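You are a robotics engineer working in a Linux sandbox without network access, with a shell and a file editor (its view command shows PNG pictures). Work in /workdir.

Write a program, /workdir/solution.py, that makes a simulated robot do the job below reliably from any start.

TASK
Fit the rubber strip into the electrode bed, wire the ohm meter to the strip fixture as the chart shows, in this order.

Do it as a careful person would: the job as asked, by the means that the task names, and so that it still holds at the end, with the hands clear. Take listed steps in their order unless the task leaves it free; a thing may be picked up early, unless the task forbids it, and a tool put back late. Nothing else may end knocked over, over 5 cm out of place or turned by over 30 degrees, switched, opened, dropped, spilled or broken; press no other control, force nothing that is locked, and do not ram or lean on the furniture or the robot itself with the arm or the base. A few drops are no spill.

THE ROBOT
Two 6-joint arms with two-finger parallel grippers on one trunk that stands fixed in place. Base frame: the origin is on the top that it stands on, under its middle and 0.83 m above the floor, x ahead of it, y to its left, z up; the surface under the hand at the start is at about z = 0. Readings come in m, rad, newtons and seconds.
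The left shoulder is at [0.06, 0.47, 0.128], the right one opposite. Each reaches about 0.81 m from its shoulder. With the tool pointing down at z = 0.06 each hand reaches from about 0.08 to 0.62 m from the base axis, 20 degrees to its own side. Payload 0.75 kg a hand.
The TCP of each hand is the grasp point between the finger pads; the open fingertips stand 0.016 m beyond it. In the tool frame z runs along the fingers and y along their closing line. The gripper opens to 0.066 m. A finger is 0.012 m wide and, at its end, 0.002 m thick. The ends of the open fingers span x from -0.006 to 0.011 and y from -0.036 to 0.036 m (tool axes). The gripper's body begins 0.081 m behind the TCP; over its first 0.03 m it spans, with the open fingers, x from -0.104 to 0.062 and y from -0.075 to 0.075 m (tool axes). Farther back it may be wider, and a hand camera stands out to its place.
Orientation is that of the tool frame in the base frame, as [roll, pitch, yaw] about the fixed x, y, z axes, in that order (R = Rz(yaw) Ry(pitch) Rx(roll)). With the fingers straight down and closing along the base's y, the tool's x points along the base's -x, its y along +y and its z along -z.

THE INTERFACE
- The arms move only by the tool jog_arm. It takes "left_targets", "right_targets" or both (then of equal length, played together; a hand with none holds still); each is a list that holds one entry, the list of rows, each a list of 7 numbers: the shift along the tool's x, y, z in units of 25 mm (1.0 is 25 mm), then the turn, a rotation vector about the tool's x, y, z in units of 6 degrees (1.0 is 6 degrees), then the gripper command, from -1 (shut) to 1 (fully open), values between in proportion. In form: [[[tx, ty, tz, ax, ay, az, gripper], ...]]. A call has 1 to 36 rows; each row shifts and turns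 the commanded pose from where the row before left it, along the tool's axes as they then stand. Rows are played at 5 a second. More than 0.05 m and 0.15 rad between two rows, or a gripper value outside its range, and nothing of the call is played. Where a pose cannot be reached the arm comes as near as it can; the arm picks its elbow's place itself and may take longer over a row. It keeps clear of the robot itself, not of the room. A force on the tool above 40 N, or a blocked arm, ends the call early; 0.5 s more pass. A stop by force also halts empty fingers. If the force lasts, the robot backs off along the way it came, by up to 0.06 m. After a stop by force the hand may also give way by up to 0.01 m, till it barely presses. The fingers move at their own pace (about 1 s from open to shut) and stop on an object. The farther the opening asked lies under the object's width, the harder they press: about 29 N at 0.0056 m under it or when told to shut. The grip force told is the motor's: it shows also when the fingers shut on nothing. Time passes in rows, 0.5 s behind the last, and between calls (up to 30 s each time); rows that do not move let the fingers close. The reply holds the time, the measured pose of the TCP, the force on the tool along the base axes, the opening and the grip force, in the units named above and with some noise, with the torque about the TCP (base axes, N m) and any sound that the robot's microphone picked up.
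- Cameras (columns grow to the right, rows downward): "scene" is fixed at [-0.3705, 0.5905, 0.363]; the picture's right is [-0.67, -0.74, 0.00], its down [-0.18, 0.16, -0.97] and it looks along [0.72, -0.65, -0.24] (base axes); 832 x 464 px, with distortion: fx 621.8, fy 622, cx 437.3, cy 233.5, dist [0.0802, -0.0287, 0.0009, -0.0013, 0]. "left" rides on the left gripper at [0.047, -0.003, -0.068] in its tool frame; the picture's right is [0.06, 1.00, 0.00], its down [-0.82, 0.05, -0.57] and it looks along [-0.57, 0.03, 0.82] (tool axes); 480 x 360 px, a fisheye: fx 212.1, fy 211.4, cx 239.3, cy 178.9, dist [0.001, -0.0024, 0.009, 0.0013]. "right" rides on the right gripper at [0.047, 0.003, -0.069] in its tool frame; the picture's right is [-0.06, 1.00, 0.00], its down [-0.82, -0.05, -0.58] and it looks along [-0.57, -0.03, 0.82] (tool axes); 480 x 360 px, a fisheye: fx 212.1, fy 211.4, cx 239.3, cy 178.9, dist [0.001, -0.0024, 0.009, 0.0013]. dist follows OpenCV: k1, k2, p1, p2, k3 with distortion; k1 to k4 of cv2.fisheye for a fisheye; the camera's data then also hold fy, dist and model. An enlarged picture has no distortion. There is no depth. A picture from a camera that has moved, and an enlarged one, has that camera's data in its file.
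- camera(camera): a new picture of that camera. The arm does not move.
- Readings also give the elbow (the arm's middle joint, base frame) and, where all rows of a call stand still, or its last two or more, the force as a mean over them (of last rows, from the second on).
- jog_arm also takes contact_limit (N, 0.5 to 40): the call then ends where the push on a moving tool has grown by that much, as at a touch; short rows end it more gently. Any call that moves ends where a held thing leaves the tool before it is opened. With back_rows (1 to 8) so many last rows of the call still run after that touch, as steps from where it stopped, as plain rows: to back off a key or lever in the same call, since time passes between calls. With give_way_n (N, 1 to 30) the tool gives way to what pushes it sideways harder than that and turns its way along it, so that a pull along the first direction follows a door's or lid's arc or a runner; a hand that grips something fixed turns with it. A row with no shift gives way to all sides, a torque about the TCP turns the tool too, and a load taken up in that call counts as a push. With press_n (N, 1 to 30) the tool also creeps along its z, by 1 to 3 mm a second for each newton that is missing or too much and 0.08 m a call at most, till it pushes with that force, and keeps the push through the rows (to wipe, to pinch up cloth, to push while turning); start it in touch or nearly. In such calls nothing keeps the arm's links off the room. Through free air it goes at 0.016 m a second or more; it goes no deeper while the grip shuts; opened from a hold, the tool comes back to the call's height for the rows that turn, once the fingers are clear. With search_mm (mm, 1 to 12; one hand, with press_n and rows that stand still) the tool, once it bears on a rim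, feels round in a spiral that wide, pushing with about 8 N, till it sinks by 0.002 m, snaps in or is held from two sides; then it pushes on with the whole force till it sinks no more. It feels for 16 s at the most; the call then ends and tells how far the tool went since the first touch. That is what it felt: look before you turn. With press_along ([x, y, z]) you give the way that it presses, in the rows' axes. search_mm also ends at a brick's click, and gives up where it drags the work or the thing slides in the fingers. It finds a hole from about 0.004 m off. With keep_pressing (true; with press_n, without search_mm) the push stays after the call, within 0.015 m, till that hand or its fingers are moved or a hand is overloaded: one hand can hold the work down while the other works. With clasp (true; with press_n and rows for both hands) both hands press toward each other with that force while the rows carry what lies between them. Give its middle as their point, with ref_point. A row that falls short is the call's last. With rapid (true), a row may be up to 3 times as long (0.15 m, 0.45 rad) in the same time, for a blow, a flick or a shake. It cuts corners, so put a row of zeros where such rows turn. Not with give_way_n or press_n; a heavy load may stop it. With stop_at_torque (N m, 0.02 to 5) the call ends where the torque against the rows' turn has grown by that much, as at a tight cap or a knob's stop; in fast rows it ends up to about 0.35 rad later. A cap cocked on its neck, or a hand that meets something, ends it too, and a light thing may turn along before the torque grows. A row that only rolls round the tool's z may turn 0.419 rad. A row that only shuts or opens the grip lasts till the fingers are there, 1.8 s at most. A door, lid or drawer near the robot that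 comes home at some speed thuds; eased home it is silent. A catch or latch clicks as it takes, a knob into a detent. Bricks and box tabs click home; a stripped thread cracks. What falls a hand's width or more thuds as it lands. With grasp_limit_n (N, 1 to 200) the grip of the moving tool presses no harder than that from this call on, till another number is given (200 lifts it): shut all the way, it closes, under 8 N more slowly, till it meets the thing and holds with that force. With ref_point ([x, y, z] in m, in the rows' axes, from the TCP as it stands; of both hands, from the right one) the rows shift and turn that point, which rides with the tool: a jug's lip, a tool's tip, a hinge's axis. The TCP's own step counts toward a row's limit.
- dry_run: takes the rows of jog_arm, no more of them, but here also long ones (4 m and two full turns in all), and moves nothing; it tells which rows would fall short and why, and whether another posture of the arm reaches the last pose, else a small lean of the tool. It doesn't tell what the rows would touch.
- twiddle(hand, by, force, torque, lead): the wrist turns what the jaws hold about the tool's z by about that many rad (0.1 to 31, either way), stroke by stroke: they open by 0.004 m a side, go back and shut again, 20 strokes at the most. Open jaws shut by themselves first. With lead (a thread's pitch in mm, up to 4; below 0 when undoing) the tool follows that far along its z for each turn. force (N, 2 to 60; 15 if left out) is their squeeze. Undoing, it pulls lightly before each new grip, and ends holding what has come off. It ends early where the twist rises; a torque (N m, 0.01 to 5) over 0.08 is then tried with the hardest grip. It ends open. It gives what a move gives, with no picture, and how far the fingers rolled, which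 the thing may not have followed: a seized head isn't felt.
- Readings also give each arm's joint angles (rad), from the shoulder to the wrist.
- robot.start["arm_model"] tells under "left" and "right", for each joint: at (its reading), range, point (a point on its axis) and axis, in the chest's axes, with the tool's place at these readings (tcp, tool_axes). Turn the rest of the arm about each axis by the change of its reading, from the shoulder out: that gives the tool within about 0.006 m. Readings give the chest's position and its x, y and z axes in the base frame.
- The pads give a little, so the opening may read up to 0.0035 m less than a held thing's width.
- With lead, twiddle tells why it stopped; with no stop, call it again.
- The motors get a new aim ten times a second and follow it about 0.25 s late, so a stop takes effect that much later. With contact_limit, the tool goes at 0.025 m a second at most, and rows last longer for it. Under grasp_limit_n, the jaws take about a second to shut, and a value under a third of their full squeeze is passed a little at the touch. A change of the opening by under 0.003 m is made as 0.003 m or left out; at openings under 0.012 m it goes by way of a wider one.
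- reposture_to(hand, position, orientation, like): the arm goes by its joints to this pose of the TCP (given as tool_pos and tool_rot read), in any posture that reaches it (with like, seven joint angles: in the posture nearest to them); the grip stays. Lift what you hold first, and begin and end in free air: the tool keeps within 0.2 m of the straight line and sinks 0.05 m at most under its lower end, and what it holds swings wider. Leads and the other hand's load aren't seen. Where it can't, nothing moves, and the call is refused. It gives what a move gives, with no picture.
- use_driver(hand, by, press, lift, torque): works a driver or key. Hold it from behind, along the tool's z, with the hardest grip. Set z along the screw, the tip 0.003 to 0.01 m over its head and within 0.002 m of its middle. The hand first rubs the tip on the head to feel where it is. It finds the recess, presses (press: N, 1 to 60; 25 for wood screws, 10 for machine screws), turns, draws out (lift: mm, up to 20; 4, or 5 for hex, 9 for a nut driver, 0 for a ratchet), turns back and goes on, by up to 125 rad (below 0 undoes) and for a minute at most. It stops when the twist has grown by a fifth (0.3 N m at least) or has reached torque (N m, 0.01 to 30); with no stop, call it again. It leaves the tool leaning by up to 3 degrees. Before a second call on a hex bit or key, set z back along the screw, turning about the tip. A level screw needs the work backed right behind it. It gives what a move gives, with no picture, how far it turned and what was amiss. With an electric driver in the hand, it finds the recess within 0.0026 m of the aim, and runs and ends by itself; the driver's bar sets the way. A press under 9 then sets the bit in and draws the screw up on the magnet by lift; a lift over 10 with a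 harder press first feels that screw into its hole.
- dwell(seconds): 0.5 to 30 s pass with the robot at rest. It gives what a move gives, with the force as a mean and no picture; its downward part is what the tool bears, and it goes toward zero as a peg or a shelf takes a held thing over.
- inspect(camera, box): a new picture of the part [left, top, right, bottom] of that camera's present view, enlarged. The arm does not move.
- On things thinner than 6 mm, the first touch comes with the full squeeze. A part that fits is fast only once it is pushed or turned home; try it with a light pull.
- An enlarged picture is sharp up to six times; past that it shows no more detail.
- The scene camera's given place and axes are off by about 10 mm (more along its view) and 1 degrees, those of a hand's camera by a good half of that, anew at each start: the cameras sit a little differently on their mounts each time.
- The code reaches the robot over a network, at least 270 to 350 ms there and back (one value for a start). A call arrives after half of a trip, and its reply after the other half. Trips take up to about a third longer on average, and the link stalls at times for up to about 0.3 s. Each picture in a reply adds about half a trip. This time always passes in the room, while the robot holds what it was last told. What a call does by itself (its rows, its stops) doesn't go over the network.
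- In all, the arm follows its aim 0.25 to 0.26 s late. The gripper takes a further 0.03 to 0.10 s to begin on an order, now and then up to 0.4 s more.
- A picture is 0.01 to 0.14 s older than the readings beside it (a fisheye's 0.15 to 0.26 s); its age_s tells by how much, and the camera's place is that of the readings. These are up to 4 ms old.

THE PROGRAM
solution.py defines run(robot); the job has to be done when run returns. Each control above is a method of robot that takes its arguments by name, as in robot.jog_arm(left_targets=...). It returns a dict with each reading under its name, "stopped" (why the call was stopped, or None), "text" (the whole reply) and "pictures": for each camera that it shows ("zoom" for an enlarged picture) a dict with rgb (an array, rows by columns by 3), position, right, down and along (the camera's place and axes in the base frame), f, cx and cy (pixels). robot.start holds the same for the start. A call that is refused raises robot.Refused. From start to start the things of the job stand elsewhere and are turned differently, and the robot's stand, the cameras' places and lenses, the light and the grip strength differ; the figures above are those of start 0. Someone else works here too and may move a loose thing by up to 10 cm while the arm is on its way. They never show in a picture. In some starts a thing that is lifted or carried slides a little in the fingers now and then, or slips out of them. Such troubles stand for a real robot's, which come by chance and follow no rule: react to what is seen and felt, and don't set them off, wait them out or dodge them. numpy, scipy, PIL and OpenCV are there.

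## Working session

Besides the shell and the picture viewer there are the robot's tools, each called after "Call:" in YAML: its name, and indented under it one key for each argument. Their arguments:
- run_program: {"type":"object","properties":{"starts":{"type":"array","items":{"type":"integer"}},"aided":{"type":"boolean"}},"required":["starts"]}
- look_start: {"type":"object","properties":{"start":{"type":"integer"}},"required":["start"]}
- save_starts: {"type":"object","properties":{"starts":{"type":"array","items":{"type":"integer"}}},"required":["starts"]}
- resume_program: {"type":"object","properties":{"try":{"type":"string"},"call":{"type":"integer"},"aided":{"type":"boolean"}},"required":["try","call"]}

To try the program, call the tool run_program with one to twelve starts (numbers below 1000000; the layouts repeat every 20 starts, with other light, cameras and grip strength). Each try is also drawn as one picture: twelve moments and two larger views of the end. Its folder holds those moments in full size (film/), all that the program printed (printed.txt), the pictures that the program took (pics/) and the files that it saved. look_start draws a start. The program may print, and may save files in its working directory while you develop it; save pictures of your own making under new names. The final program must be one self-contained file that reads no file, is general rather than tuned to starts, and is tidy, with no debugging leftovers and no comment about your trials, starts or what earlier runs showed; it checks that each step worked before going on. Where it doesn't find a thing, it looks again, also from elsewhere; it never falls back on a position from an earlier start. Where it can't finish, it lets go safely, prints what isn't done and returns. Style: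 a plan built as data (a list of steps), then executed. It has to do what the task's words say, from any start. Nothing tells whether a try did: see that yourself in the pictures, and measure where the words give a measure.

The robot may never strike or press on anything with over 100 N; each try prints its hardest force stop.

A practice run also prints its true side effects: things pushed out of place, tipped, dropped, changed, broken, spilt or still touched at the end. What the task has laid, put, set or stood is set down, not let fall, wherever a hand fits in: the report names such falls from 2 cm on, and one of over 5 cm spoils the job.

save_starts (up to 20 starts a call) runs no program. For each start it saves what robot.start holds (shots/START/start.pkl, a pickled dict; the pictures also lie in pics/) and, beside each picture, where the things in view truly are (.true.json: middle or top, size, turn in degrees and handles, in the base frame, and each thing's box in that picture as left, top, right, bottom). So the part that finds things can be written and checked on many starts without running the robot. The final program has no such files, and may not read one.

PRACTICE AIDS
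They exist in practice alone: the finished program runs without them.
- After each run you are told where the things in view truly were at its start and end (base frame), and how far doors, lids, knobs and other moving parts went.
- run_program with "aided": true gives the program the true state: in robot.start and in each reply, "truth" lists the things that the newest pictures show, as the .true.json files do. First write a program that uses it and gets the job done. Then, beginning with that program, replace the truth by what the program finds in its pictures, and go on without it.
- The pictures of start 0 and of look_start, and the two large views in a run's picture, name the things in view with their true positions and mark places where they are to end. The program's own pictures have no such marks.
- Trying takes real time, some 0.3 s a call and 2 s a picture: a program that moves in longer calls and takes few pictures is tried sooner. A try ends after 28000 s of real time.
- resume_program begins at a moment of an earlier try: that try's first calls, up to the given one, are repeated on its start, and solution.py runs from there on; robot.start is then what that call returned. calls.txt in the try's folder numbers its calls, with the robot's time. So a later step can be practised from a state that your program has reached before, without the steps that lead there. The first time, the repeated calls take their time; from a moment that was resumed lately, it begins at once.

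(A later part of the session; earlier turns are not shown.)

```bash
cd /workdir && sed -n 1,330p p6_*.py
```

```text
# ---------------------------------------------------------------- the things of the job

FINGERTIP = FINGER[1:3] * [1, 0, 1]
PADS_GIVE = 1.1 * MM  # the opening reads this much under a held thing's width

# Points on the underside of a hand (tool frame): rail, knuckles, camera, fingers.
HAND = np.array([*product(range(-35, 41, 25), range(-75, 76, 5), [-79]), *product([-28, 0, 28], [-41, 41], [-50]),
                 *product([40, 62], [-10, 10], [-62]), *product([-2, 9], [-14, 14], [15])]) * MM


class Thing:
    """A loose thing, the arm that handles it, and its `seat`: its pose on its box when it is home.

    `place` is where it was last seen at rest, `held` its pose in the hand. It is `placed` from being
    brought to its seat on, and `home` once a picture has shown it right in.
    """

    def __init__(self, name, arm, colour, box, seat):
        self.name, self.arm, self.colour, self.box, self.seat = name, arm, colour, box, seat
        self.place = self.held = None
        self.placed = self.home = False

    @property
    def carried(self):
        return self.arm.tool @ self.held

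    def hand_for(self, T):
        """The hand's pose that brings the held thing to T."""
        return T @ inv(self.held)

    def bodies(self, T):
        return [apply(T, part) for part in self.PARTS]

    def fit(self, picture, guesses):
        """Its pose as a picture shows it, near one of some (pose, covariance); None if its outline isn't there."""
        tone, best = tone_of(picture, self.colour), None
        least_share, least_count = (0.8, 80) if self.held is None and not self.placed else (0.65, 25)
        for expected, cov in guesses:
            fit = fit_shape(picture, tone, self.shape, inv(picture.eye) @ expected, cov)
            if fit.count > least_count and fit.share > (best.share + 0.03 if best else least_share):
                best = fit
            if best and best.share > 0.9:
                break
        return picture.eye @ best.T if best else None


class Strip(Thing):
    WIDTH, OPENING, HEIGHTS = 0.020, 0.038, (0.019, 0.004, 0.065)
    PARTS, TEMPLATE = [STRIP], STRIP_TEMPLATE
    SPAN = corners([-56, -16, -3], [56, 16, 3]) * MM
    LYING, SEATED = spread([8, 4, 6], [4, 3, 5]), spread([2, 0.7, 2], [1, 2, 0.7])

    def __init__(self, arm):
        super().__init__("strip", arm, "black", "fixture", level(BED - Z * 4 * MM, 90 * DEG))

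    def shape(self, eye):
        """The rubber is narrower in a grip."""
        return strip_shape(eye, self.WIDTH if self.held is None else self.arm.opening + PADS_GIVE)

    def grasps(self):
        """Poses for the hand that takes it, the best first."""
        middle, yaw = self.place[:3, 3], yaw_of(self.place) % np.pi
        depth = 4 * MM if 0.015 < middle[2] < 0.03 else 1.5 * MM
        for lean, heading in product((0, 8, -8), (yaw, yaw - np.pi)):
            yield hand_pose(middle - Z * depth, heading, 15 * DEG, lean * DEG) @ pose(-FINGERTIP.mean(0))

    @staticmethod
    def is_home(offset):
        """Whether it is right home, given its pose relative to its seat."""
        return np.abs(apply(offset, STRIP) - STRIP).max() < 3 * MM


class Plug(Thing):
    WIDTH, OPENING, HEIGHTS = 0.012, 0.026, (0.012,)
    PARTS, TEMPLATE = [PLUG_BODY, PLUG_PIN, PLUG_RELIEF, PLUG_CORD], PLUG_TEMPLATE
    SPAN = corners([-46, -10, -6], [20, 10, 6]) * MM
    LYING, SEATED = spread([4, 4, 6], [4, 4, 5]), spread([3, 0.7, 0.2], [10, 1, 1.5])

    def __init__(self, arm, colour, box, socket):
        seat = pose(SOCKET_PLACES[SOCKETS[box].index(socket)])
        super().__init__(f"{colour} plug for {socket}", arm, colour, box, seat)

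    def shape(self, eye):
        """A bright colour bleeds a little over the outline."""
        return plug_shape(eye, 1.0 if self.colour == "black" else 1.022)

    def grasps(self):
        """Poses for the hand that takes it, the best first."""
        middle, yaw = apply(self.place, [-18 * MM, 0, 0]), yaw_of(self.place)
        choices = product([0] if self.placed else np.arange(-20, 21, 4), np.arange(-20, 21, 5))
        for skew, lean in sorted(choices, key=lambda choice: np.abs(choice).sum()):
            hand = hand_pose([0, 0, 0], yaw + skew * DEG, 20 * DEG, lean * DEG)
            tips = apply(hand, FINGERTIP)
            if self.placed:
                yield shifted(hand, middle - tips.mean(0) + hand[:3, 2] * 4 * MM)
            else:
                lowest = tips[:, 2].min() - abs(np.sin(lean * DEG)) * self.OPENING / 2
                yield shifted(hand, middle - np.r_[tips.mean(0)[:2], lowest + 4.7 * MM])

    @staticmethod
    def is_home(offset):
        return offset[0, 3] > -2.2 * MM


# ---------------------------------------------------------------- the job

# The chart: each lead's socket on the meter and on the fixture.
WIRING = {"red": ("FORCE +", "A"), "yellow": ("SENSE +", "B"), "green": ("GUARD", "E"), "blue": ("SENSE -", "C"),
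          "black": ("FORCE -", "D")}


class Job:
    SETBACKS = 10  # how often a step may start over

    # Views of a box: place before it (mm, y outward), yaw, tilt, roll.
    FRONT_VIEW = ([-30, 0, 118], 0, 35, 0)
    BOX_VIEWS = [([-70, 0, 120], 0, 40, 0), ([-70, 90, 130], -40, 35, 0), ([-70, 10, 170], 20, 5, 0),
                 ([-60, 20, 140], 0, 30, -25)]
    CROSS_VIEW = ([-100, 0, 140], -40, 35, 0)  # toward the other hand's box
    # Places (x, y outward, z) to look over the table from.
    LOOKOUTS = [(0.17, 0.22, 0.22), (0.26, 0.26, 0.22), (0.2, 0.1, 0.2), (0.34, 0.2, 0.24), (0.14, 0.14, 0.16)]

    def __init__(self, robot):
        self.rig = rig = Rig(robot)
        self.works_on = {rig.left: "meter", rig.right: "fixture"}
        self.strip = Strip(rig.right)
        self.leads = {colour: [Plug(rig.left, colour, "meter", ours), Plug(rig.right, colour, "fixture", theirs)]
                      for colour, (ours, theirs) in WIRING.items()}
        self.things = [self.strip, *sum(self.leads.values(), [])]
        self.lost = set(self.works_on.values())  # the boxes whose places aren't known
        self.due = []

    def install(self, things):
        """Bring these things home, and any earlier ones that have come loose; start over after a setback."""
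        self.due.append(things)
        setbacks = 0
        while True:
            left = next(filter(None, ([thing for thing in group if not thing.home] for group in self.due)), None)
            if left is None:
                return
            try:
                if self.lost:
                    self.put_down(self.in_hand())
                    self.find_boxes()
                (self.advance_strip if left[0] is self.strip else self.advance_lead)(left)
            except (Trouble, self.rig.robot.Refused) as trouble:
                setbacks += 1
                if setbacks > self.SETBACKS:
                    raise
                print("Starting over:", trouble)
                self.take_stock()
                for thing in left:
                    if thing.held is None and not thing.placed:
                        thing.place = None

    def in_hand(self):
        return [thing for thing in self.things if thing.held is not None]

    def take_stock(self):
        self.rig.note(self.rig.robot.dwell(seconds=1.0))
        for thing in self.in_hand():
            if thing.arm.opening < thing.WIDTH / 2:
                thing.held = None

    # ---- the boxes

    def find_boxes(self):
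        rig = self.rig
        for x, y, z in [(0.22, 0.05, 0.2), (0.18, 0.11, 0.22), (0.18, -0.01, 0.22), (0.24, 0.05, 0.16)]:
            for arm in rig.arms:
                arm.set_opening(FULL_OPENING)
            rig.move({arm: [raised(arm.tool, 0.14), hand_pose([x, y + 0.13 * arm.sign, z], 0, 42 * DEG)]
                      for arm in rig.arms})
            for arm, name in self.works_on.items():
                if name in self.lost and (arm.mount is not arm.read_mount or rig.find_fingers(arm)):
                    picture = rig.look(arm)
                    found = find_box(picture, name)
                    if found is not None:
                        rig.first_sight(arm, picture, name, found)
                        rig.sight(arm, picture, name)
                        self.lost.remove(name)
            if not self.lost:
                return
        raise Trouble("the " + " and the ".join(self.lost) + " can't be found")

    def view_pose(self, arm, view):
        place, yaw, tilt, roll = view
        place = apply(self.rig.box(self.works_on[arm]), np.multiply(place, [MM, MM * arm.sign, MM]))
        return hand_pose(place, yaw * DEG * arm.sign, tilt * DEG, roll * DEG * arm.sign)

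    def look_at(self, arm, name):
        depth, half, height = BOX_SIZE[name]
        return self.rig.look(arm, apply(self.rig.box(name), corners([0, -half, 0], [depth / 3, half, height])))

    def calibrate(self):
        rig, names = self.rig, list(self.works_on.values())
        for view in [*self.BOX_VIEWS, self.CROSS_VIEW]:
            rig.move({arm: [self.view_pose(arm, view)] for arm in rig.arms})
            for arm, name in zip(rig.arms, names[::-1] if view is self.CROSS_VIEW else names):
                rig.sight(arm, self.look_at(arm, name), name)

    def seat_of(self, thing, box=None):
        return (self.rig.box(thing.box) if box is None else box) @ thing.seat

    def sight(self, arm, picture, shape=None):
        """The pose of this arm's box as a picture shows it past the things that are on it or in the hand."""
        name, hand = self.works_on[arm], picture.eye @ inv(arm.mount)
        bodies = [body for thing in self.things if thing.arm is arm and (thing.placed or thing.held is not None)
                  for body in thing.bodies(self.seat_of(thing) if thing.held is None else hand @ thing.held)]
        rest = picture.hiding(bodies)
        box = self.rig.sight(arm, rest, name, shape)
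        if box is None and shape is None:
            self.rig.doubt(name, 8, 3)
            box = self.rig.sight(arm, rest, name)
        if box is None:
            self.lost.add(name)
            raise Trouble(f"the {name} isn't where it was")
        picture.eye = rest.eye
        return box

    def review(self, arms):
        """Look at these arms' boxes from the front, and note which things are right home in them."""
        for arm in arms:
            arm.set_opening(FULL_OPENING)
        self.travel({arm: self.view_pose(arm, self.FRONT_VIEW) for arm in arms})
        amiss = []
        for arm in arms:
            things = [thing for thing in self.things if thing.arm is arm and thing.placed]
            front = apply(self.rig.box(self.works_on[arm]), corners([-0.04, -0.08, 0.02], [0, 0.08, 0.04]))
            picture = self.rig.look(arm, np.vstack([front, *(apply(self.seat_of(t), t.SPAN) for t in things)]))
            box = self.sight(arm, picture)
            if self.strip in things:
                picture = picture.hiding([apply(box, bracket) for bracket in BRACKETS])
            for thing in things:
                seat = self.seat_of(thing, box)
                thing.place = thing.fit(picture, [(seat, thing.SEATED), (seat, 9 * thing.SEATED)])
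                thing.home = thing.place is not None and thing.is_home(inv(seat) @ thing.place)
                thing.placed = thing.home or thing.place is not None and thing is not self.strip
                amiss += [thing.name] * (not thing.home)
        if amiss:
            raise Trouble("not right home: " + ", ".join(amiss))

    def room(self, hand):
        """How far a hand in this pose stays from the boxes."""
        gaps = []
        for name, (depth, half, height) in BOX_SIZE.items():
            points = apply(inv(self.rig.box(name)) @ hand, HAND)
            gaps.append(np.linalg.norm(points - np.clip(points, [0, -half, -1], [depth, half, height]), axis=1).min())
        return min(gaps)

    def travel(self, goals, lowest=0.07):
        """Move hands to these poses, keeping as low as the boxes allow."""
        routes = {}
        for arm, goal in goals.items():
            for height in np.arange(lowest, 0.18, 0.02):
                route = [raised(arm.tool, height), raised(goal, height), goal]
                across = arm.route(route[:2], [3, 10])[3:]
                if min(self.room(arm.tool_at(joints)) for joints in across) > 0.015:
                    break
            routes[arm] = route
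        self.rig.move(routes)

    def park(self, arms):
        """Take these hands out of the way."""
        rests = {arm: hand_pose([0.2, 0.34 * arm.sign, 0.22]) for arm in arms}
        rests = {arm: rest for arm, rest in rests.items() if np.linalg.norm((arm.tool - rest)[:3, 3]) > 0.03}
        if rests:
            self.travel(rests)

    # ---- finding, taking and leaving loose things

    def spot(self, thing, picture, middle, size):
        """Where a picture suggests that the thing lies, within a square round a place; the best first."""
        found = find_flat(picture, thing.colour, thing.TEMPLATE, middle, (size, size), 0.45)
        feet = [arm.chain.points[0][:2] for arm in self.rig.arms]
        return [T for _, T in found if np.linalg.norm(T[:2, 3] - feet, axis=1).min() > 0.13]

    def look_out(self, arms, lookout):
        """A picture from each of these hands, high over the table, and the middle of what it shows."""
        between = np.mean([box[1] for box in self.rig.boxes.values()]) / 3
        places = {arm: np.multiply(lookout, [1, arm.sign, 1]) + Y * between for arm in arms}
        for arm in arms:
            arm.set_opening(FULL_OPENING)
        self.travel({arm: hand_pose(place) for arm, place in places.items()})
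        return [(arm, self.rig.look(arm), place * [1, 1, 0] + X * 0.04) for arm, place in places.items()]

    def measure(self, thing, arm, place):
        """Look closely with a hand at a place where the thing seems to lie; gives its pose, or None."""
        picture = self.rig.look(arm, apply(place, thing.SPAN), margin=20)
        guesses = [place] if thing.placed else [*self.spot(thing, picture, place[:3, 3], 0.2)[:2], place]
        guesses = [(guess, thing.LYING) for guess in guesses if not self.is_taken(thing, guess)]
        T = thing.fit(picture, guesses)
        return T if T is not None and (thing.placed or -0.006 < T[2, 3] - self.floor_under(T) < 0.035) else None

    def floor_under(self, T):
        """The height of the box under a place, or of the table."""
        for name, (depth, half, height) in BOX_SIZE.items():
            x, y, _ = apply(inv(self.rig.box(name)), T[:3, 3])
            if 0 < x < depth and abs(y) < half:
                return height
        return 0.0

    def is_taken(self, thing, T):
        """Whether what lies at T is another thing, already in its seat."""
        return any(other.placed and other is not thing and other.colour == thing.colour
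                   and np.linalg.norm((T - self.seat_of(other))[:2, 3]) < 0.025 for other in self.things)

    def search(self, things):
        """Find loose things of one kind, looking from one place after another."""
        found, kind = [], things[0]
        for lookout in self.LOOKOUTS:
            for arm, picture, middle in self.look_out(self.rig.arms, lookout):
                for height in kind.HEIGHTS:
                    for guess in self.spot(kind, picture, middle + Z * height, 0.5)[:3]:
                        if len(found) < len(things) and not self.is_taken(kind, guess) \
                                and all(np.linalg.norm((guess - T)[:2, 3]) > 0.04 for T in found):
                            T = self.measure(kind, arm, guess)
                            if T is not None and all(np.linalg.norm((T - other)[:2, 3]) > 0.01 for other in found):
                                found.append(T)
            if len(found) == len(things):
                break
        if not found:
            raise Trouble(f"the {kind.name} can't be found")
        if len(found) < len(things):
            things = [min(things, key=lambda thing: np.linalg.norm(found[0][:3, 3] - thing.arm.chain.points[0]))]
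        for thing, T in zip(things, sorted(found, key=lambda T: -T[1, 3])):
            thing.place = T

    def first_clear(self, arm, hands):
        """The index of the first of these poses that the arm reaches clear of the boxes."""
```

```bash
cd /workdir && sed -n 331,620p p6_*.py
```

```text
        for k, hand in enumerate(hands):
            if self.room(hand) > 4 * MM and arm.reaches(hand):
                return k
        raise Trouble(f"there is no room for the {arm.side} hand")

    def grasp_of(self, thing):
        hands = list(thing.grasps())
        return hands[self.first_clear(thing.arm, hands)]

    def grasp(self, things):
        """Look at things from just above, go down and shut the fingers on them."""
        rig = self.rig
        for thing in things:
            thing.arm.set_opening(thing.OPENING)
        for _ in range(3):
            hands = {thing.arm: self.grasp_of(thing) for thing in things}
            self.travel({arm: shifted(hand, Z * 0.03) for arm, hand in hands.items()})
            for thing in things:
                thing.place = self.measure(thing, thing.arm, thing.place)
                if thing.place is None:
                    thing.placed = False
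                    raise Trouble(f"the {thing.name} isn't where it was")
            steps = np.array([step_between(hands[thing.arm], self.grasp_of(thing)) for thing in things])
            if np.abs(steps[:, :3]).max() < 0.015 and np.abs(steps[:, 3:]).max() < 15 * DEG:
                break
        hands = {thing.arm: self.grasp_of(thing) for thing in things}
        rig.move({arm: [shifted(hand, Z * 0.018), shifted(hand, Z * 0.007)] for arm, hand in hands.items()}, pace=0.012)
        for _ in range(3):
            slacks = {arm: arm.slack for arm in hands}
            rig.run_up({arm: [shifted(hand, Z * up) for up in (0.007, 0.002, 0)] for arm, hand in hands.items()}, 0.6)
            for thing in things:
                if thing.arm in hands and (thing.arm.tool - hands[thing.arm])[2, 3] > 5 * MM:
                    thing.arm.slack = slacks[thing.arm]
                    raise Trouble(f"the fingers don't get down to the {thing.name}")
            hands = {arm: hand for arm, hand in hands.items()
                     if (np.abs(arm.tool - hand)[:3, 3] > [2.5 * MM, 2.5 * MM, 1.2 * MM]).any()}
            if not hands:
                break
        rig.set_jaws({thing.arm: 0.0 for thing in things})
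        for thing in things:
            thing.held = inv(thing.arm.tool) @ thing.place

    def take(self, things):
        """Pick up these things, or one of them where both hands can't work at once; gives those taken."""
        if any(thing.place is None for thing in things):
            self.search(things)
        things = [thing for thing in things if thing.place is not None]
        if np.ptp([thing.place[1, 3] for thing in things]) < 0.2:
            things = things[:1]
        self.park(set(self.rig.arms) - {thing.arm for thing in things})
        self.grasp(things)
        self.rig.move({thing.arm: [shifted(thing.arm.tool, Z * 0.025)] for thing in things}, pace=0.015)
        for thing in things:
            self.view_held(thing)
        return things

    def check_grip(self, thing):
        if thing.arm.opening < thing.WIDTH / 2:
            raise Trouble(f"the {thing.name} isn't in the fingers")
        if abs(thing.arm.opening - thing.WIDTH + 1.5 * MM) > 3 * MM:
            self.put_down([thing])
            raise Trouble(f"the {thing.name} sits badly in the fingers")

    def view_held(self, thing, more=np.zeros((0, 3))):
        """Measure how a thing sits in the fingers; gives the picture, which also shows the further points."""
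        self.check_grip(thing)
        if thing is self.strip and thing.held[0, 0] > 0:
            thing.held, thing.place = (T @ level([0, 0, 0], np.pi) for T in (thing.held, thing.place))
        picture = self.rig.look(thing.arm, np.vstack([apply(thing.carried, thing.SPAN), more]))
        hand = picture.eye @ inv(thing.arm.mount)
        T = thing.fit(picture, [(hand @ thing.held, cov) for cov in (spread([3, 1.5, 2], 4), spread([7, 4, 4], 12))])
        if T is None:
            self.put_down([thing])
            raise Trouble(f"the {thing.name} can't be made out in the fingers")
        thing.held = inv(hand) @ T
        return picture

    def release(self, things):
        self.rig.ease([thing.arm for thing in things])
        self.rig.set_jaws({thing.arm: thing.WIDTH + 0.011 for thing in things})
        backs = {thing.arm: thing.arm.tool @ pose(-Z * 0.02) for thing in things}
        for thing in things:
            thing.place, thing.held = thing.carried, None
        self.rig.move({arm: [back, shifted(back, Z * 0.015)] for arm, back in backs.items()}, pace=0.015, rest=0)

    def put_down(self, things):
        """Let go of things: in their seats if they have got there, else where they were taken from."""
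        hands = {thing.arm: thing.hand_for(thing.place) for thing in things if not thing.placed}
        if hands:
            self.travel({arm: shifted(hand, Z * 0.015) for arm, hand in hands.items()})
            self.rig.move({arm: [hand] for arm, hand in hands.items()}, pace=0.006)
        if things:
            self.release(things)

    # ---- the strip

    def lay_strip(self):
        rig, strip = self.rig, self.strip
        beside = apply(rig.box("fixture"), [0.03, -0.21, 0])
        self.travel({strip.arm: hand_pose(beside + [-0.08, 0, 0.2])})
        strip.place = next(iter(self.spot(strip, rig.look(strip.arm), beside + Z * strip.HEIGHTS[0], 0.4)), None)
        self.install([strip])

    def advance_strip(self, things):
        if not self.strip.placed:
            if self.strip.held is None:
                self.take(things)
            self.nest_strip(self.aim_strip())
            self.strip.placed = True
        self.put_down(self.in_hand())
        self.review([self.strip.arm])

    def aim_strip(self):
        """Measure the strip against the fixture's plain top, then the bed from right above it; gives its seat."""
        rig, strip, arm = self.rig, self.strip, self.strip.arm
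        self.travel({arm: strip.hand_for(self.seat_of(strip) @ pose([0, -0.033, 0.023]))}, lowest=0.10)
        self.view_held(strip)
        seat = self.seat_of(strip)
        rig.move({arm: [strip.hand_for(shifted(seat, Z * 0.02))]}, pace=0.015)
        self.check_grip(strip)
        rig.doubt("fixture", 2, 0.5)
        picture = rig.look(arm, apply(seat, corners([-0.07, -0.045, -0.02], [0.06, 0.045, 0])))
        return self.seat_of(strip, self.sight(arm, picture, box_shape("fixture", 3)))

    def nest_strip(self, seat):
        """Dip one corner of the strip into the bed, draw it against the walls there, and level it."""
        rig, strip, arm = self.rig, self.strip, self.strip.arm
        corner, seat = np.array([-50, -10, -3]) * MM, shifted(seat, Z * 2.5 * MM)

        def hand(shift, roll, pitch, yaw):
            axes = turn(Z * yaw * DEG) @ turn(-Y * pitch * DEG) @ turn(X * roll * DEG)
            return strip.hand_for(seat @ pose(np.multiply(shift, MM) + corner, axes) @ pose(-corner))

        def follow(stages):
            """Each stage: the corner's shift from its seat (mm), the strip's turn (degrees), the push (N) and its point."""
            aims = arm.aims_for(arm.route([hand(shift, *angles) for shift, angles, _, _ in stages], [2] * len(stages)))
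            leads = [arm.strain(apply(seat, corner * [end, 1, 1]), seat[:3, :3] @ push) for *_, push, end in stages]
            leads = [mean for before, lead in zip([0, *leads], leads) for mean in ((before + lead) / 2, lead)]
            rig.play({arm: arm.rows_to(np.add(aims, leads)) + arm.still_rows(1)})
            return (inv(seat) @ strip.carried)[:3, 3]

        for _ in range(4):
            rig.run_up({arm: [hand([4, 3, up], 11, 5, 0) for up in (15, 10, 7.5)]}, 0.6)
            if np.abs(apply(inv(seat) @ strip.carried, corner) - corner - np.array([4, 3, 7.5]) * MM).max() < 1.5 * MM:
                break
        nested = follow([([4, 3, 0], (11, 5, 0), [0, 0, 0], 1), ([-1, 3, 0], (11, 5, 0), [-1, 0, 0], 1),
                         ([-1, 1, 0], (11, 5, 1), [-2, -1.5, 0], 1), ([-1, 1, 0], (11, 0, 1), [-2, -1.5, 0], 1),
                         ([-1, -1, 0], (11, 0, 0), [-2, -2.5, 0], 0), ([-1, -1, 0], (0, 0, 0), [-2, -2.5, -1], 0),
                         ([0, 0, -1], (0, 0, 0), [0, 0, -1], 0)])
        tugged = follow([([1, 1, 0], (0, 0, 0), [3.5, 3, 0], 0)])
        follow([([0, 0, -2], (0, 0, 0), [0, 0, 0], 0)])
        self.note_nest(nested, tugged)
        if np.abs([nested, tugged]).max() > 3.5 * MM:
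            raise Trouble("the strip hasn't gone into the bed")

    def note_nest(self, *a):
        pass

    # ---- the leads

    def survey_leads(self):
        for arm, picture, middle in self.look_out(self.rig.arms, self.LOOKOUTS[0]):
            for plug in sum(self.leads.values(), []):
                if plug.arm is arm:
                    plug.place = next(iter(self.spot(plug, picture, middle + [-0.04, 0, plug.HEIGHTS[0]], 0.32)), None)

    def wire(self, colour):
        self.install(self.leads[colour])

    def advance_lead(self, plugs):
        held = self.in_hand()
        loose = [plug for plug in plugs if plug.placed]
        if loose and not held:
            self.park(set(self.rig.arms) - {plug.arm for plug in loose})
            self.grasp(loose)
            held = loose
        held = held or self.take(plugs)
        outside = [plug for plug in held if not plug.placed]
        if outside:
            self.park(set(self.rig.arms) - {plug.arm for plug in held})
            self.enter(self.aim_plugs(outside))
        inside = [plug for plug in held if plug.placed]
        for plug in inside:
            self.push(plug)
        self.put_down(inside)
        if len(inside) < len(held):
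            raise Trouble(f"the {held[0].colour} lead doesn't find its socket")
        self.review([plug.arm for plug in plugs])

    def hand_at(self, plug, socket, depth_mm):
        """The hand's pose with the plug's pin that deep in a socket."""
        return plug.hand_for(socket @ pose(X * (depth_mm * MM - PIN)))

    def tip(self, plug, socket):
        return apply(inv(socket) @ plug.carried, X * PIN)

    def aim_plugs(self, plugs):
        """Bring held plugs before their sockets, and measure each with its socket in one picture."""
        rig = self.rig
        for plug in plugs:
            seats = [pose(plug.seat[:3, 3], turn(-X * plug.arm.sign * roll * DEG)) for roll in (0, 10, 20, -10, 30)]
            plug.seat = seats[self.first_clear(plug.arm, (plug.hand_for(rig.box(plug.box) @ seat) for seat in seats))]
        self.travel({p.arm: raised(self.hand_at(p, self.seat_of(p), -40), 0.065) for p in plugs}, lowest=0.06)
        for plug in plugs:
            self.check_grip(plug)
            self.sight(plug.arm, self.look_at(plug.arm, plug.box))
        sockets = {plug: self.seat_of(plug) for plug in plugs}
        rig.move({p.arm: [self.hand_at(p, s, -17)] for p, s in sockets.items()}, pace=0.015, rest=0)
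        rig.run_up({p.arm: [self.hand_at(p, s, depth) for depth in (-19, -13, -9)] for p, s in sockets.items()}, 1.0)
        for plug in plugs:
            picture = self.view_held(plug, apply(sockets[plug], [Z * 0.012]))
            sockets[plug] = self.seat_of(plug, self.sight(plug.arm, picture, socket_shape(plug.seat[:3, 3])))
        return sockets

    def enter(self, sockets):
        """Peck lightly at the sockets, allowing for each miss, until the pins are in."""
        aims = dict(sockets)
        for _ in range(8):
            self.rig.run_up({p.arm: [self.hand_at(p, s, depth) for depth in (-7, -1, 5)] for p, s in aims.items()})
            for plug in list(aims):
                self.check_grip(plug)
                tip = self.tip(plug, sockets[plug])
                if tip[0] > 1.5 * MM and np.linalg.norm(tip[1:]) < 1.5 * MM:
                    self.press(plug, 7 * MM - tip[0], 3, 0)
                if self.tip(plug, sockets[plug])[0] > 4 * MM:
                    plug.placed, plug.place = True, plug.carried
                    del aims[plug]
                else:
                    aims[plug] = aims[plug] @ pose(tip * [0, -0.6, -0.6])
            if not aims:
                return
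        self.rig.move({p.arm: [self.hand_at(p, s, -15)] for p, s in aims.items()}, pace=0.01)

    def press(self, plug, ahead, force, relief):
        """One stroke along the socket: the aim goes that far ahead and leads by the force, then by the relief."""
        arm, seat = plug.arm, self.seat_of(plug)
        goal = arm.joints_for(shifted(arm.tool, seat[:3, 0] * ahead), arm.joints)
        rest = goal + arm.slack + np.sign(goal - arm.joints) * arm.LAG
        strain = arm.strain(seat[:3, 3], seat[:3, 0])
        rows = arm.rows_to([rest + strain * force] * 2 + [rest + strain * relief], rapid=True)
        return self.rig.play({arm: rows}, may_stop=True, rapid=True)

    def push(self, plug):
        """Push a plug that is in its socket, harder each time, until it snaps home or its box gives way."""
        seat = self.seat_of(plug)
        for force in (14, 16, 18, 20, 23, 26):
            ahead = max(14 * MM - self.tip(plug, seat)[0], 1.5 * MM)
            reply = self.press(plug, ahead, force, 5)
            if "snap" in str(reply.get("heard")) or self.tip(plug, seat)[0] > PIN + 2 * MM:
                break
        self.rig.ease([plug.arm])
        self.rig.doubt(plug.box, 2, 0.7)

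    # ---- the end

    def clear_hands(self):
        self.put_down(self.in_hand())
        self.park(self.rig.arms)


PLAN = [
    ("find the meter and the fixture", Job.find_boxes),
    ("calibrate the arms", Job.calibrate),
    ("fit the strip into the electrode bed", Job.lay_strip),
    ("look over the leads", Job.survey_leads),
    *[(f"wire {ours} to {theirs} with the {colour} lead", Job.wire, colour) for colour, (ours, theirs) in WIRING.items()],
    ("clear the hands", Job.clear_hands),
]


def run(robot):
    job = Job(robot)
    for k, (_, step, *arguments) in enumerate(PLAN):
        try:
            step(job, *arguments)
        except (Trouble, robot.Refused) as trouble:
            print(f"Giving up: {trouble}. Not done:", "; ".join(name for name, *_ in PLAN[k:-1]))
            job.take_stock()
            job.clear_hands()
            return
    print("The strip is in its bed and all five leads are plugged in.")
```

```bash
cd /workdir && cat exp.py dbg.py replay.py solution.py ed.py last.sh which.txt
```

```text
import sys; sys.path.insert(0,'/workdir')
from dbg import *
import dbg
from main import *
def setup(robot,ck):
    robot=hook(robot); job,more=restore(robot,f'/workdir/ck/{ck}.pkl'); return robot,job,more['args']
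def quiet():
    dbg.QUIET=True
def probe(job,plug,socket,tag):
    rig,arm=job.rig,plug.arm
    pic=rig.look(arm,np.vstack([apply(plug.carried,plug.SPAN),apply(socket,[Z*.012])]))
    hand=pic.eye@inv(arm.mount)
    fp=dbg._fit(pic,tone_of(pic,plug.colour),plug.shape,inv(pic.eye)@hand@plug.held,spread([3,1.5,2],4))
    T=pic.eye@fp.T
    rest=pic.hiding(plug.bodies(T))
    fs=dbg._fit(rest,whiteness(pic.rgb),socket_shape(np.zeros(3)),inv(pic.eye)@socket,spread(1.5,.3))
    wide=rig.look(arm); w=wide.hiding(plug.bodies(T))
    box=socket@inv(plug.seat)
    fb=dbg._fit(w,whiteness(wide.rgb),box_shape(plug.box,2),inv(wide.eye)@box,spread(2,1.5))
    B=wide.eye@fb.T@plug.seat
    f=lambda v:' '.join('%5.1f'%x for x in np.r_[v[:3]*1000,v[3:]/DEG])
    log(tag,'enc',f(step_between(socket,plug.carried@pose(X*PIN))),'F',arm.force)
    log('     slip',f(step_between(plug.held,inv(hand)@T)),'%.2f'%fp.share,'| ring',f(step_between(socket,pic.eye@fs.T))[:17],'%.2f'%fs.share,'| box',f(step_between(socket,B)),'%.2f %d'%(fb.share,fb.count))
    t=[t for t in rig.robot.truth if plug.colour+' plug' in t['name'] and abs(t['centre'][1]-socket[1,3])<.04]
    log('     true',[(x['centre'],x['yaw'],x.get('tilt')) for x in t])
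    os.makedirs('fits',exist_ok=True)
    cv2.imwrite(f'fits/{dbg.CLOCK[1]:03d}z.jpg',overlay(pic,plug.shape,fp.T,tag)); cv2.imwrite(f'fits/{dbg.CLOCK[1]:03d}w.jpg',overlay(w,box_shape(plug.box,2),fb.T,tag))
F6=lambda v:' '.join('%5.1f'%x for x in np.r_[v[:3]*1000,v[3:]/DEG])
def enc(job,plug,socket): return F6(step_between(socket,plug.carried@pose(X*PIN)))
def line_up(job,sockets):
    aims=dict(sockets)
    for _ in range(5):
        job.rig.run_up({p.arm:[job.hand_at(p,s,d) for d in (-11,-5.5,-2.5)] for p,s in aims.items()},0.7)
        for p,s in aims.items(): log('line',p.arm.side,enc(job,p,s),p.arm.force)
        aims={p:s for p,s in aims.items() if np.linalg.norm(job.tip(p,s)[1:])>0.6*MM}
        if not aims: break
def drive(job,plug,socket,gain=.7,top=23):
    rig,arm=job.rig,plug.arm
    at=lambda d: arm.joints_for(job.hand_at(plug,socket,d),arm.joints)
    rate=(at(14)-at(4))/10; k=(rate**2*arm.STIFFNESS).sum()*1000; step=float(np.clip(8/k,2,5))
    log('drive',plug.name,'k %.1f'%k,rate*1000)
    trim=np.zeros(6); force=0; depth=job.tip(plug,socket)[0]/MM; goal=3
    for n in range(24):
        lead=arm.slack+np.sign(rate)*arm.LAG+trim+arm.strain(socket[:3,3],socket[:3,0])*force
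        r=rig.play({arm:arm.rows_to([at(depth)+lead,at(goal)+lead,at(goal)+lead],rapid=True)},may_stop=True,rapid=True)
        new=job.tip(plug,socket)[0]/MM
        log('  F %4.1f goal %4.1f'%(force,goal),enc(job,plug,socket),arm.force,r.get('heard') or '','B' if r['stopped'] else '')
        if r.get('heard') or new>17 or force>top: break
        trim+=gain*(at(new)-arm.joints)
        if new-depth<0.5*(goal-depth) or new>12: force+=3 if force<11 else 1.5
        else: force=max(force,3)
        depth=new; goal=min(depth+step,max(13,depth+.3))
    rig.ease([arm])
def trial(robot,ck,**k):
    robot,job,(sockets,)=setup(robot,ck)
    for plug in sockets:
        picture=job.view_held(plug,apply(sockets[plug],[Z*0.012]))
    line_up(job,sockets)
    for p,s in sockets.items(): drive(job,p,s,**k)
"""practice wrapper: logs every call and draws every fit"""
import sys, pickle, os, time, cv2, numpy as np
sys.path.insert(0,'/workdir')
import main as M
from dev import Rec
np.set_printoptions(precision=2,suppress=True,linewidth=200)
LOG=None; NF=[0]; CLOCK=[0,0]
def log(*a):
    global LOG
    if LOG is None: LOG=open('log.txt','w')
    print(f'[{CLOCK[1]} {CLOCK[0]:.0f}s]',*a,file=LOG,flush=True)
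def overlay(pic,shape,T,text='',sc=1):
    im=pic.rgb[...,::-1].astype(np.uint8); im=cv2.resize(im,None,fx=sc,fy=sc,interpolation=cv2.INTER_CUBIC)
    E=M.edges_in_view(pic,shape,T)
    for u in pic.project(M.apply(T,E[:,:3])): cv2.circle(im,tuple(int(v) for v in ((u+.5)*sc-.5)*16),14,(255,0,255),-1,cv2.LINE_AA,4)
    im=im[::-1,::-1].copy(); cv2.putText(im,text,(25,14),0,.45,(0,255,0),1); return im
_fit=M.fit_shape
def fit_shape(pic,tone,shape,expected,cov,*a,**k):
    f=_fit(pic,tone,shape,expected,cov,*a,**k); NF[0]+=1
    os.makedirs('fits',exist_ok=True); name=shape.__qualname__.split('.')[0]; d=M.step_between(expected,f.T)
    cv2.imwrite(f'fits/{NF[0]:03d}_{name}.jpg',overlay(pic,shape,f.T,f'{NF[0]} c{CLOCK[1]} {f.share:.2f} {f.count}'))
    if not os.path.exists('/workdir/quiet'): log(f'  fit {NF[0]} {name} share {f.share:.2f} n {f.count} d',d[:3]*1000,d[3:]/M.DEG,'sd',np.sqrt(np.diag(f.cov))[:3]*1000,np.sqrt(np.diag(f.cov))[3:]/M.DEG)
    return f
class Rec2(Rec):
    def __getattr__(s,n):
        fn=Rec.__getattr__(s,n)
        def call(**k):
            r=fn(**k); CLOCK[1]+=1; CLOCK[0]=r.get('clock',CLOCK[0]); s.last=r
            if 'truth' in r: s.truth=r['truth']
            extra=[l for l in r['text'].split('\n') if n not in('camera','inspect') and not l.startswith(('clock','left_','right_','chest','left joints','right joints'))]
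            extra=[l for l in extra if not l.startswith(('stops so far','heard: snap'))]
            if r.get('stopped') and 'blocked' in r['stopped']: pass
            elif extra or r.get('stopped'): log('  !',n,extra)
            return r
        return call
def hook(robot):
    M.fit_shape=fit_shape; r=Rec2(robot); r.truth=robot.start.get('truth'); return r
def keep(job,name,**more):
    rig=job.rig; saved=dict(rig.__dict__)
    rig.__dict__={k:v for k,v in saved.items() if k!='robot' and not callable(v)}
    pickle.dump(({k:v for k,v in job.__dict__.items() if not callable(v)},more,CLOCK[1]),open(name+'.pkl','wb'))
    rig.__dict__=saved
    log('checkpoint',name,CLOCK[1]); print('checkpoint',name,CLOCK[1])
def restore(robot,path):
    d,more,n=pickle.load(open(path,'rb')); job=M.Job.__new__(M.Job); job.__dict__.update(d); job.rig.robot=robot; CLOCK[1]=n
    return job,more
SHOTS=[]
def shot(rig,arm,tag,pts=None,**more):
    pic=rig.look(arm,pts); os.makedirs('sh',exist_ok=True)
    pickle.dump(dict(pic=pic,mount=arm.mount,opening=arm.opening,truth=rig.robot.truth,**more),open(f'sh/{CLOCK[1]:03d}_{tag}.pkl','wb'))
    cv2.imwrite(f'sh/{CLOCK[1]:03d}_{tag}.jpg',pic.rgb[::-1,::-1,::-1].astype(np.uint8))
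    return pic
def tr(robot,n): return [(t.get('centre',t.get('top')),t['yaw'],t.get('tilt')) for t in (robot.truth or []) if n in t['name']]
def trace(job):
    import builtins
    M.print=lambda *a: (log('PRINT',*a),builtins.print(*a))
    def wrap(name,after=None,before=True):
        f=getattr(job,name)
        def g(*a,**k):
            if before: log('>',name,*[getattr(x,'name',getattr(x,'side',x)) for y in a for x in (y if isinstance(y,(list,dict,set)) else [y]) if not isinstance(x,np.ndarray)])
            r=f(*a,**k)
            if after: after(r,*a)
            return r
        setattr(job,name,g)
    for n in 'search grasp aim_strip nest_strip advance_lead aim_plugs enter release review'.split():
        if hasattr(job,n): wrap(n)
    wrap('press',lambda r,p,d,f,*a: log('  press',p.name,f,'ahead %.1f'%(d*1000),'tip',job.tip(p,job.seat_of(p))*1000,'F',p.arm.force,r.get('heard'),r['stopped'] and r['stopped'][:70]),False)
    wrap('review',lambda r,*a: log('  boxes',*[f'{n} {b[:2]*1000} {b[3]/M.DEG:.1f}' for n,b in job.rig.boxes.items()]),False)
    job.note_nest=lambda *a: log('  nest',*[x*1000 for x in a])
    for t in job.things:
        def is_home(o,t=t,f=type(t).is_home):
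            v=step_between(np.eye(4),o); log('  home?',t.name,f(o),v[:3]*1000,v[3:]/M.DEG); return f(o)
        t.is_home=is_home
    ru=job.rig.run_up
    def run_up(goals,*a):
        ru(goals,*a); log('  run_up',*[f'{arm.side} {(arm.tool-g[2])[:3,3]*1000} F {arm.force}' for arm,g in goals.items()])
    job.rig.run_up=run_up
from main import step_between
def whole(robot):
    import traceback
    robot=hook(robot); init=M.Job.__init__
    def traced(job,r): init(job,r); trace(job)
    M.Job.__init__=traced
    try: M.run(robot)
    except Exception: log(traceback.format_exc()); print('CRASH',traceback.format_exc()[-300:])
"""replay a recorded run offline (replies in recorded order), stop when `until(job,n)` or calls run out"""
import numpy as np, cv2, pickle, main as M
from dev import calls
np.set_printoptions(precision=2,suppress=True,linewidth=200)
class End(BaseException): pass
class Replay:
    class Refused(Exception): pass
    def __init__(s,run,upto=None):
        s.c=calls(run); s.start=s.c[0][2]; s.n=0; s.upto=upto or len(s.c)-1; s.truth=s.start.get('truth')
    def __getattr__(s,name):
        def call(**k):
            if s.n>=s.upto: raise End()
            n,kk,r=s.c[s.n+1]
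            if n!=name: print('replay diverged at',s.n+1,n,name); raise End()
            s.n+=1; s.truth=r.get('truth',s.truth); return r
        return call
def replay(run,upto=None,patch=None):
    robot=Replay(run,upto); job=M.Job(robot)
    if patch: patch(job)
    try:
        for _,step,*a in M.PLAN: step(job,*a)
    except (End,M.Trouble) as e: pass
    return job,robot
def checkpoints(run,method,which,tag=None):
    """pickle the job just before the k-th calls of a method -> ck/<run>_<method><k>.pkl"""
    import os; os.makedirs('ck',exist_ok=True); count=[0]
    robot=Replay(run); job=M.Job(robot); f=getattr(job,method)
    def g(*a):
        k=count[0]; count[0]+=1
        if k in which:
            rig=job.rig; r=rig.robot; rig.robot=None
            pickle.dump(({n:v for n,v in job.__dict__.items() if not callable(v)},dict(args=a),robot.n),open(f'ck/{run}_{method}{k}.pkl','wb')); rig.robot=r
            print(f'ck/{run}_{method}{k}.pkl call',robot.n,[getattr(x,'name',x) for y in a for x in (y if isinstance(y,(list,dict,set)) else [y])],flush=True)
            if k==max(which): raise End()
        return f(*a)
    setattr(job,method,g)
    try:
        for _,step,*a in M.PLAN: step(job,*a)
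    except (End,M.Trouble): pass
import sys; sys.path.insert(0,'/workdir')
from exp import *
def run(robot):
    n=round(robot.start['clock'])
    trial(robot,open('/workdir/which.txt').read().strip())
def sub(f,a,b):
    s=open(f).read(); assert s.count(a)==1,(f,s.count(a),a); open(f,'w').write(s.replace(a,b))
#!/bin/bash
cd /workdir; cut -c1-${1:-170} $(ls -d runs/*/ | tail -1)log.txt | sed 's/^\[\([0-9]*\) [0-9]*s\]/\1/'
018_start14_enter0
```

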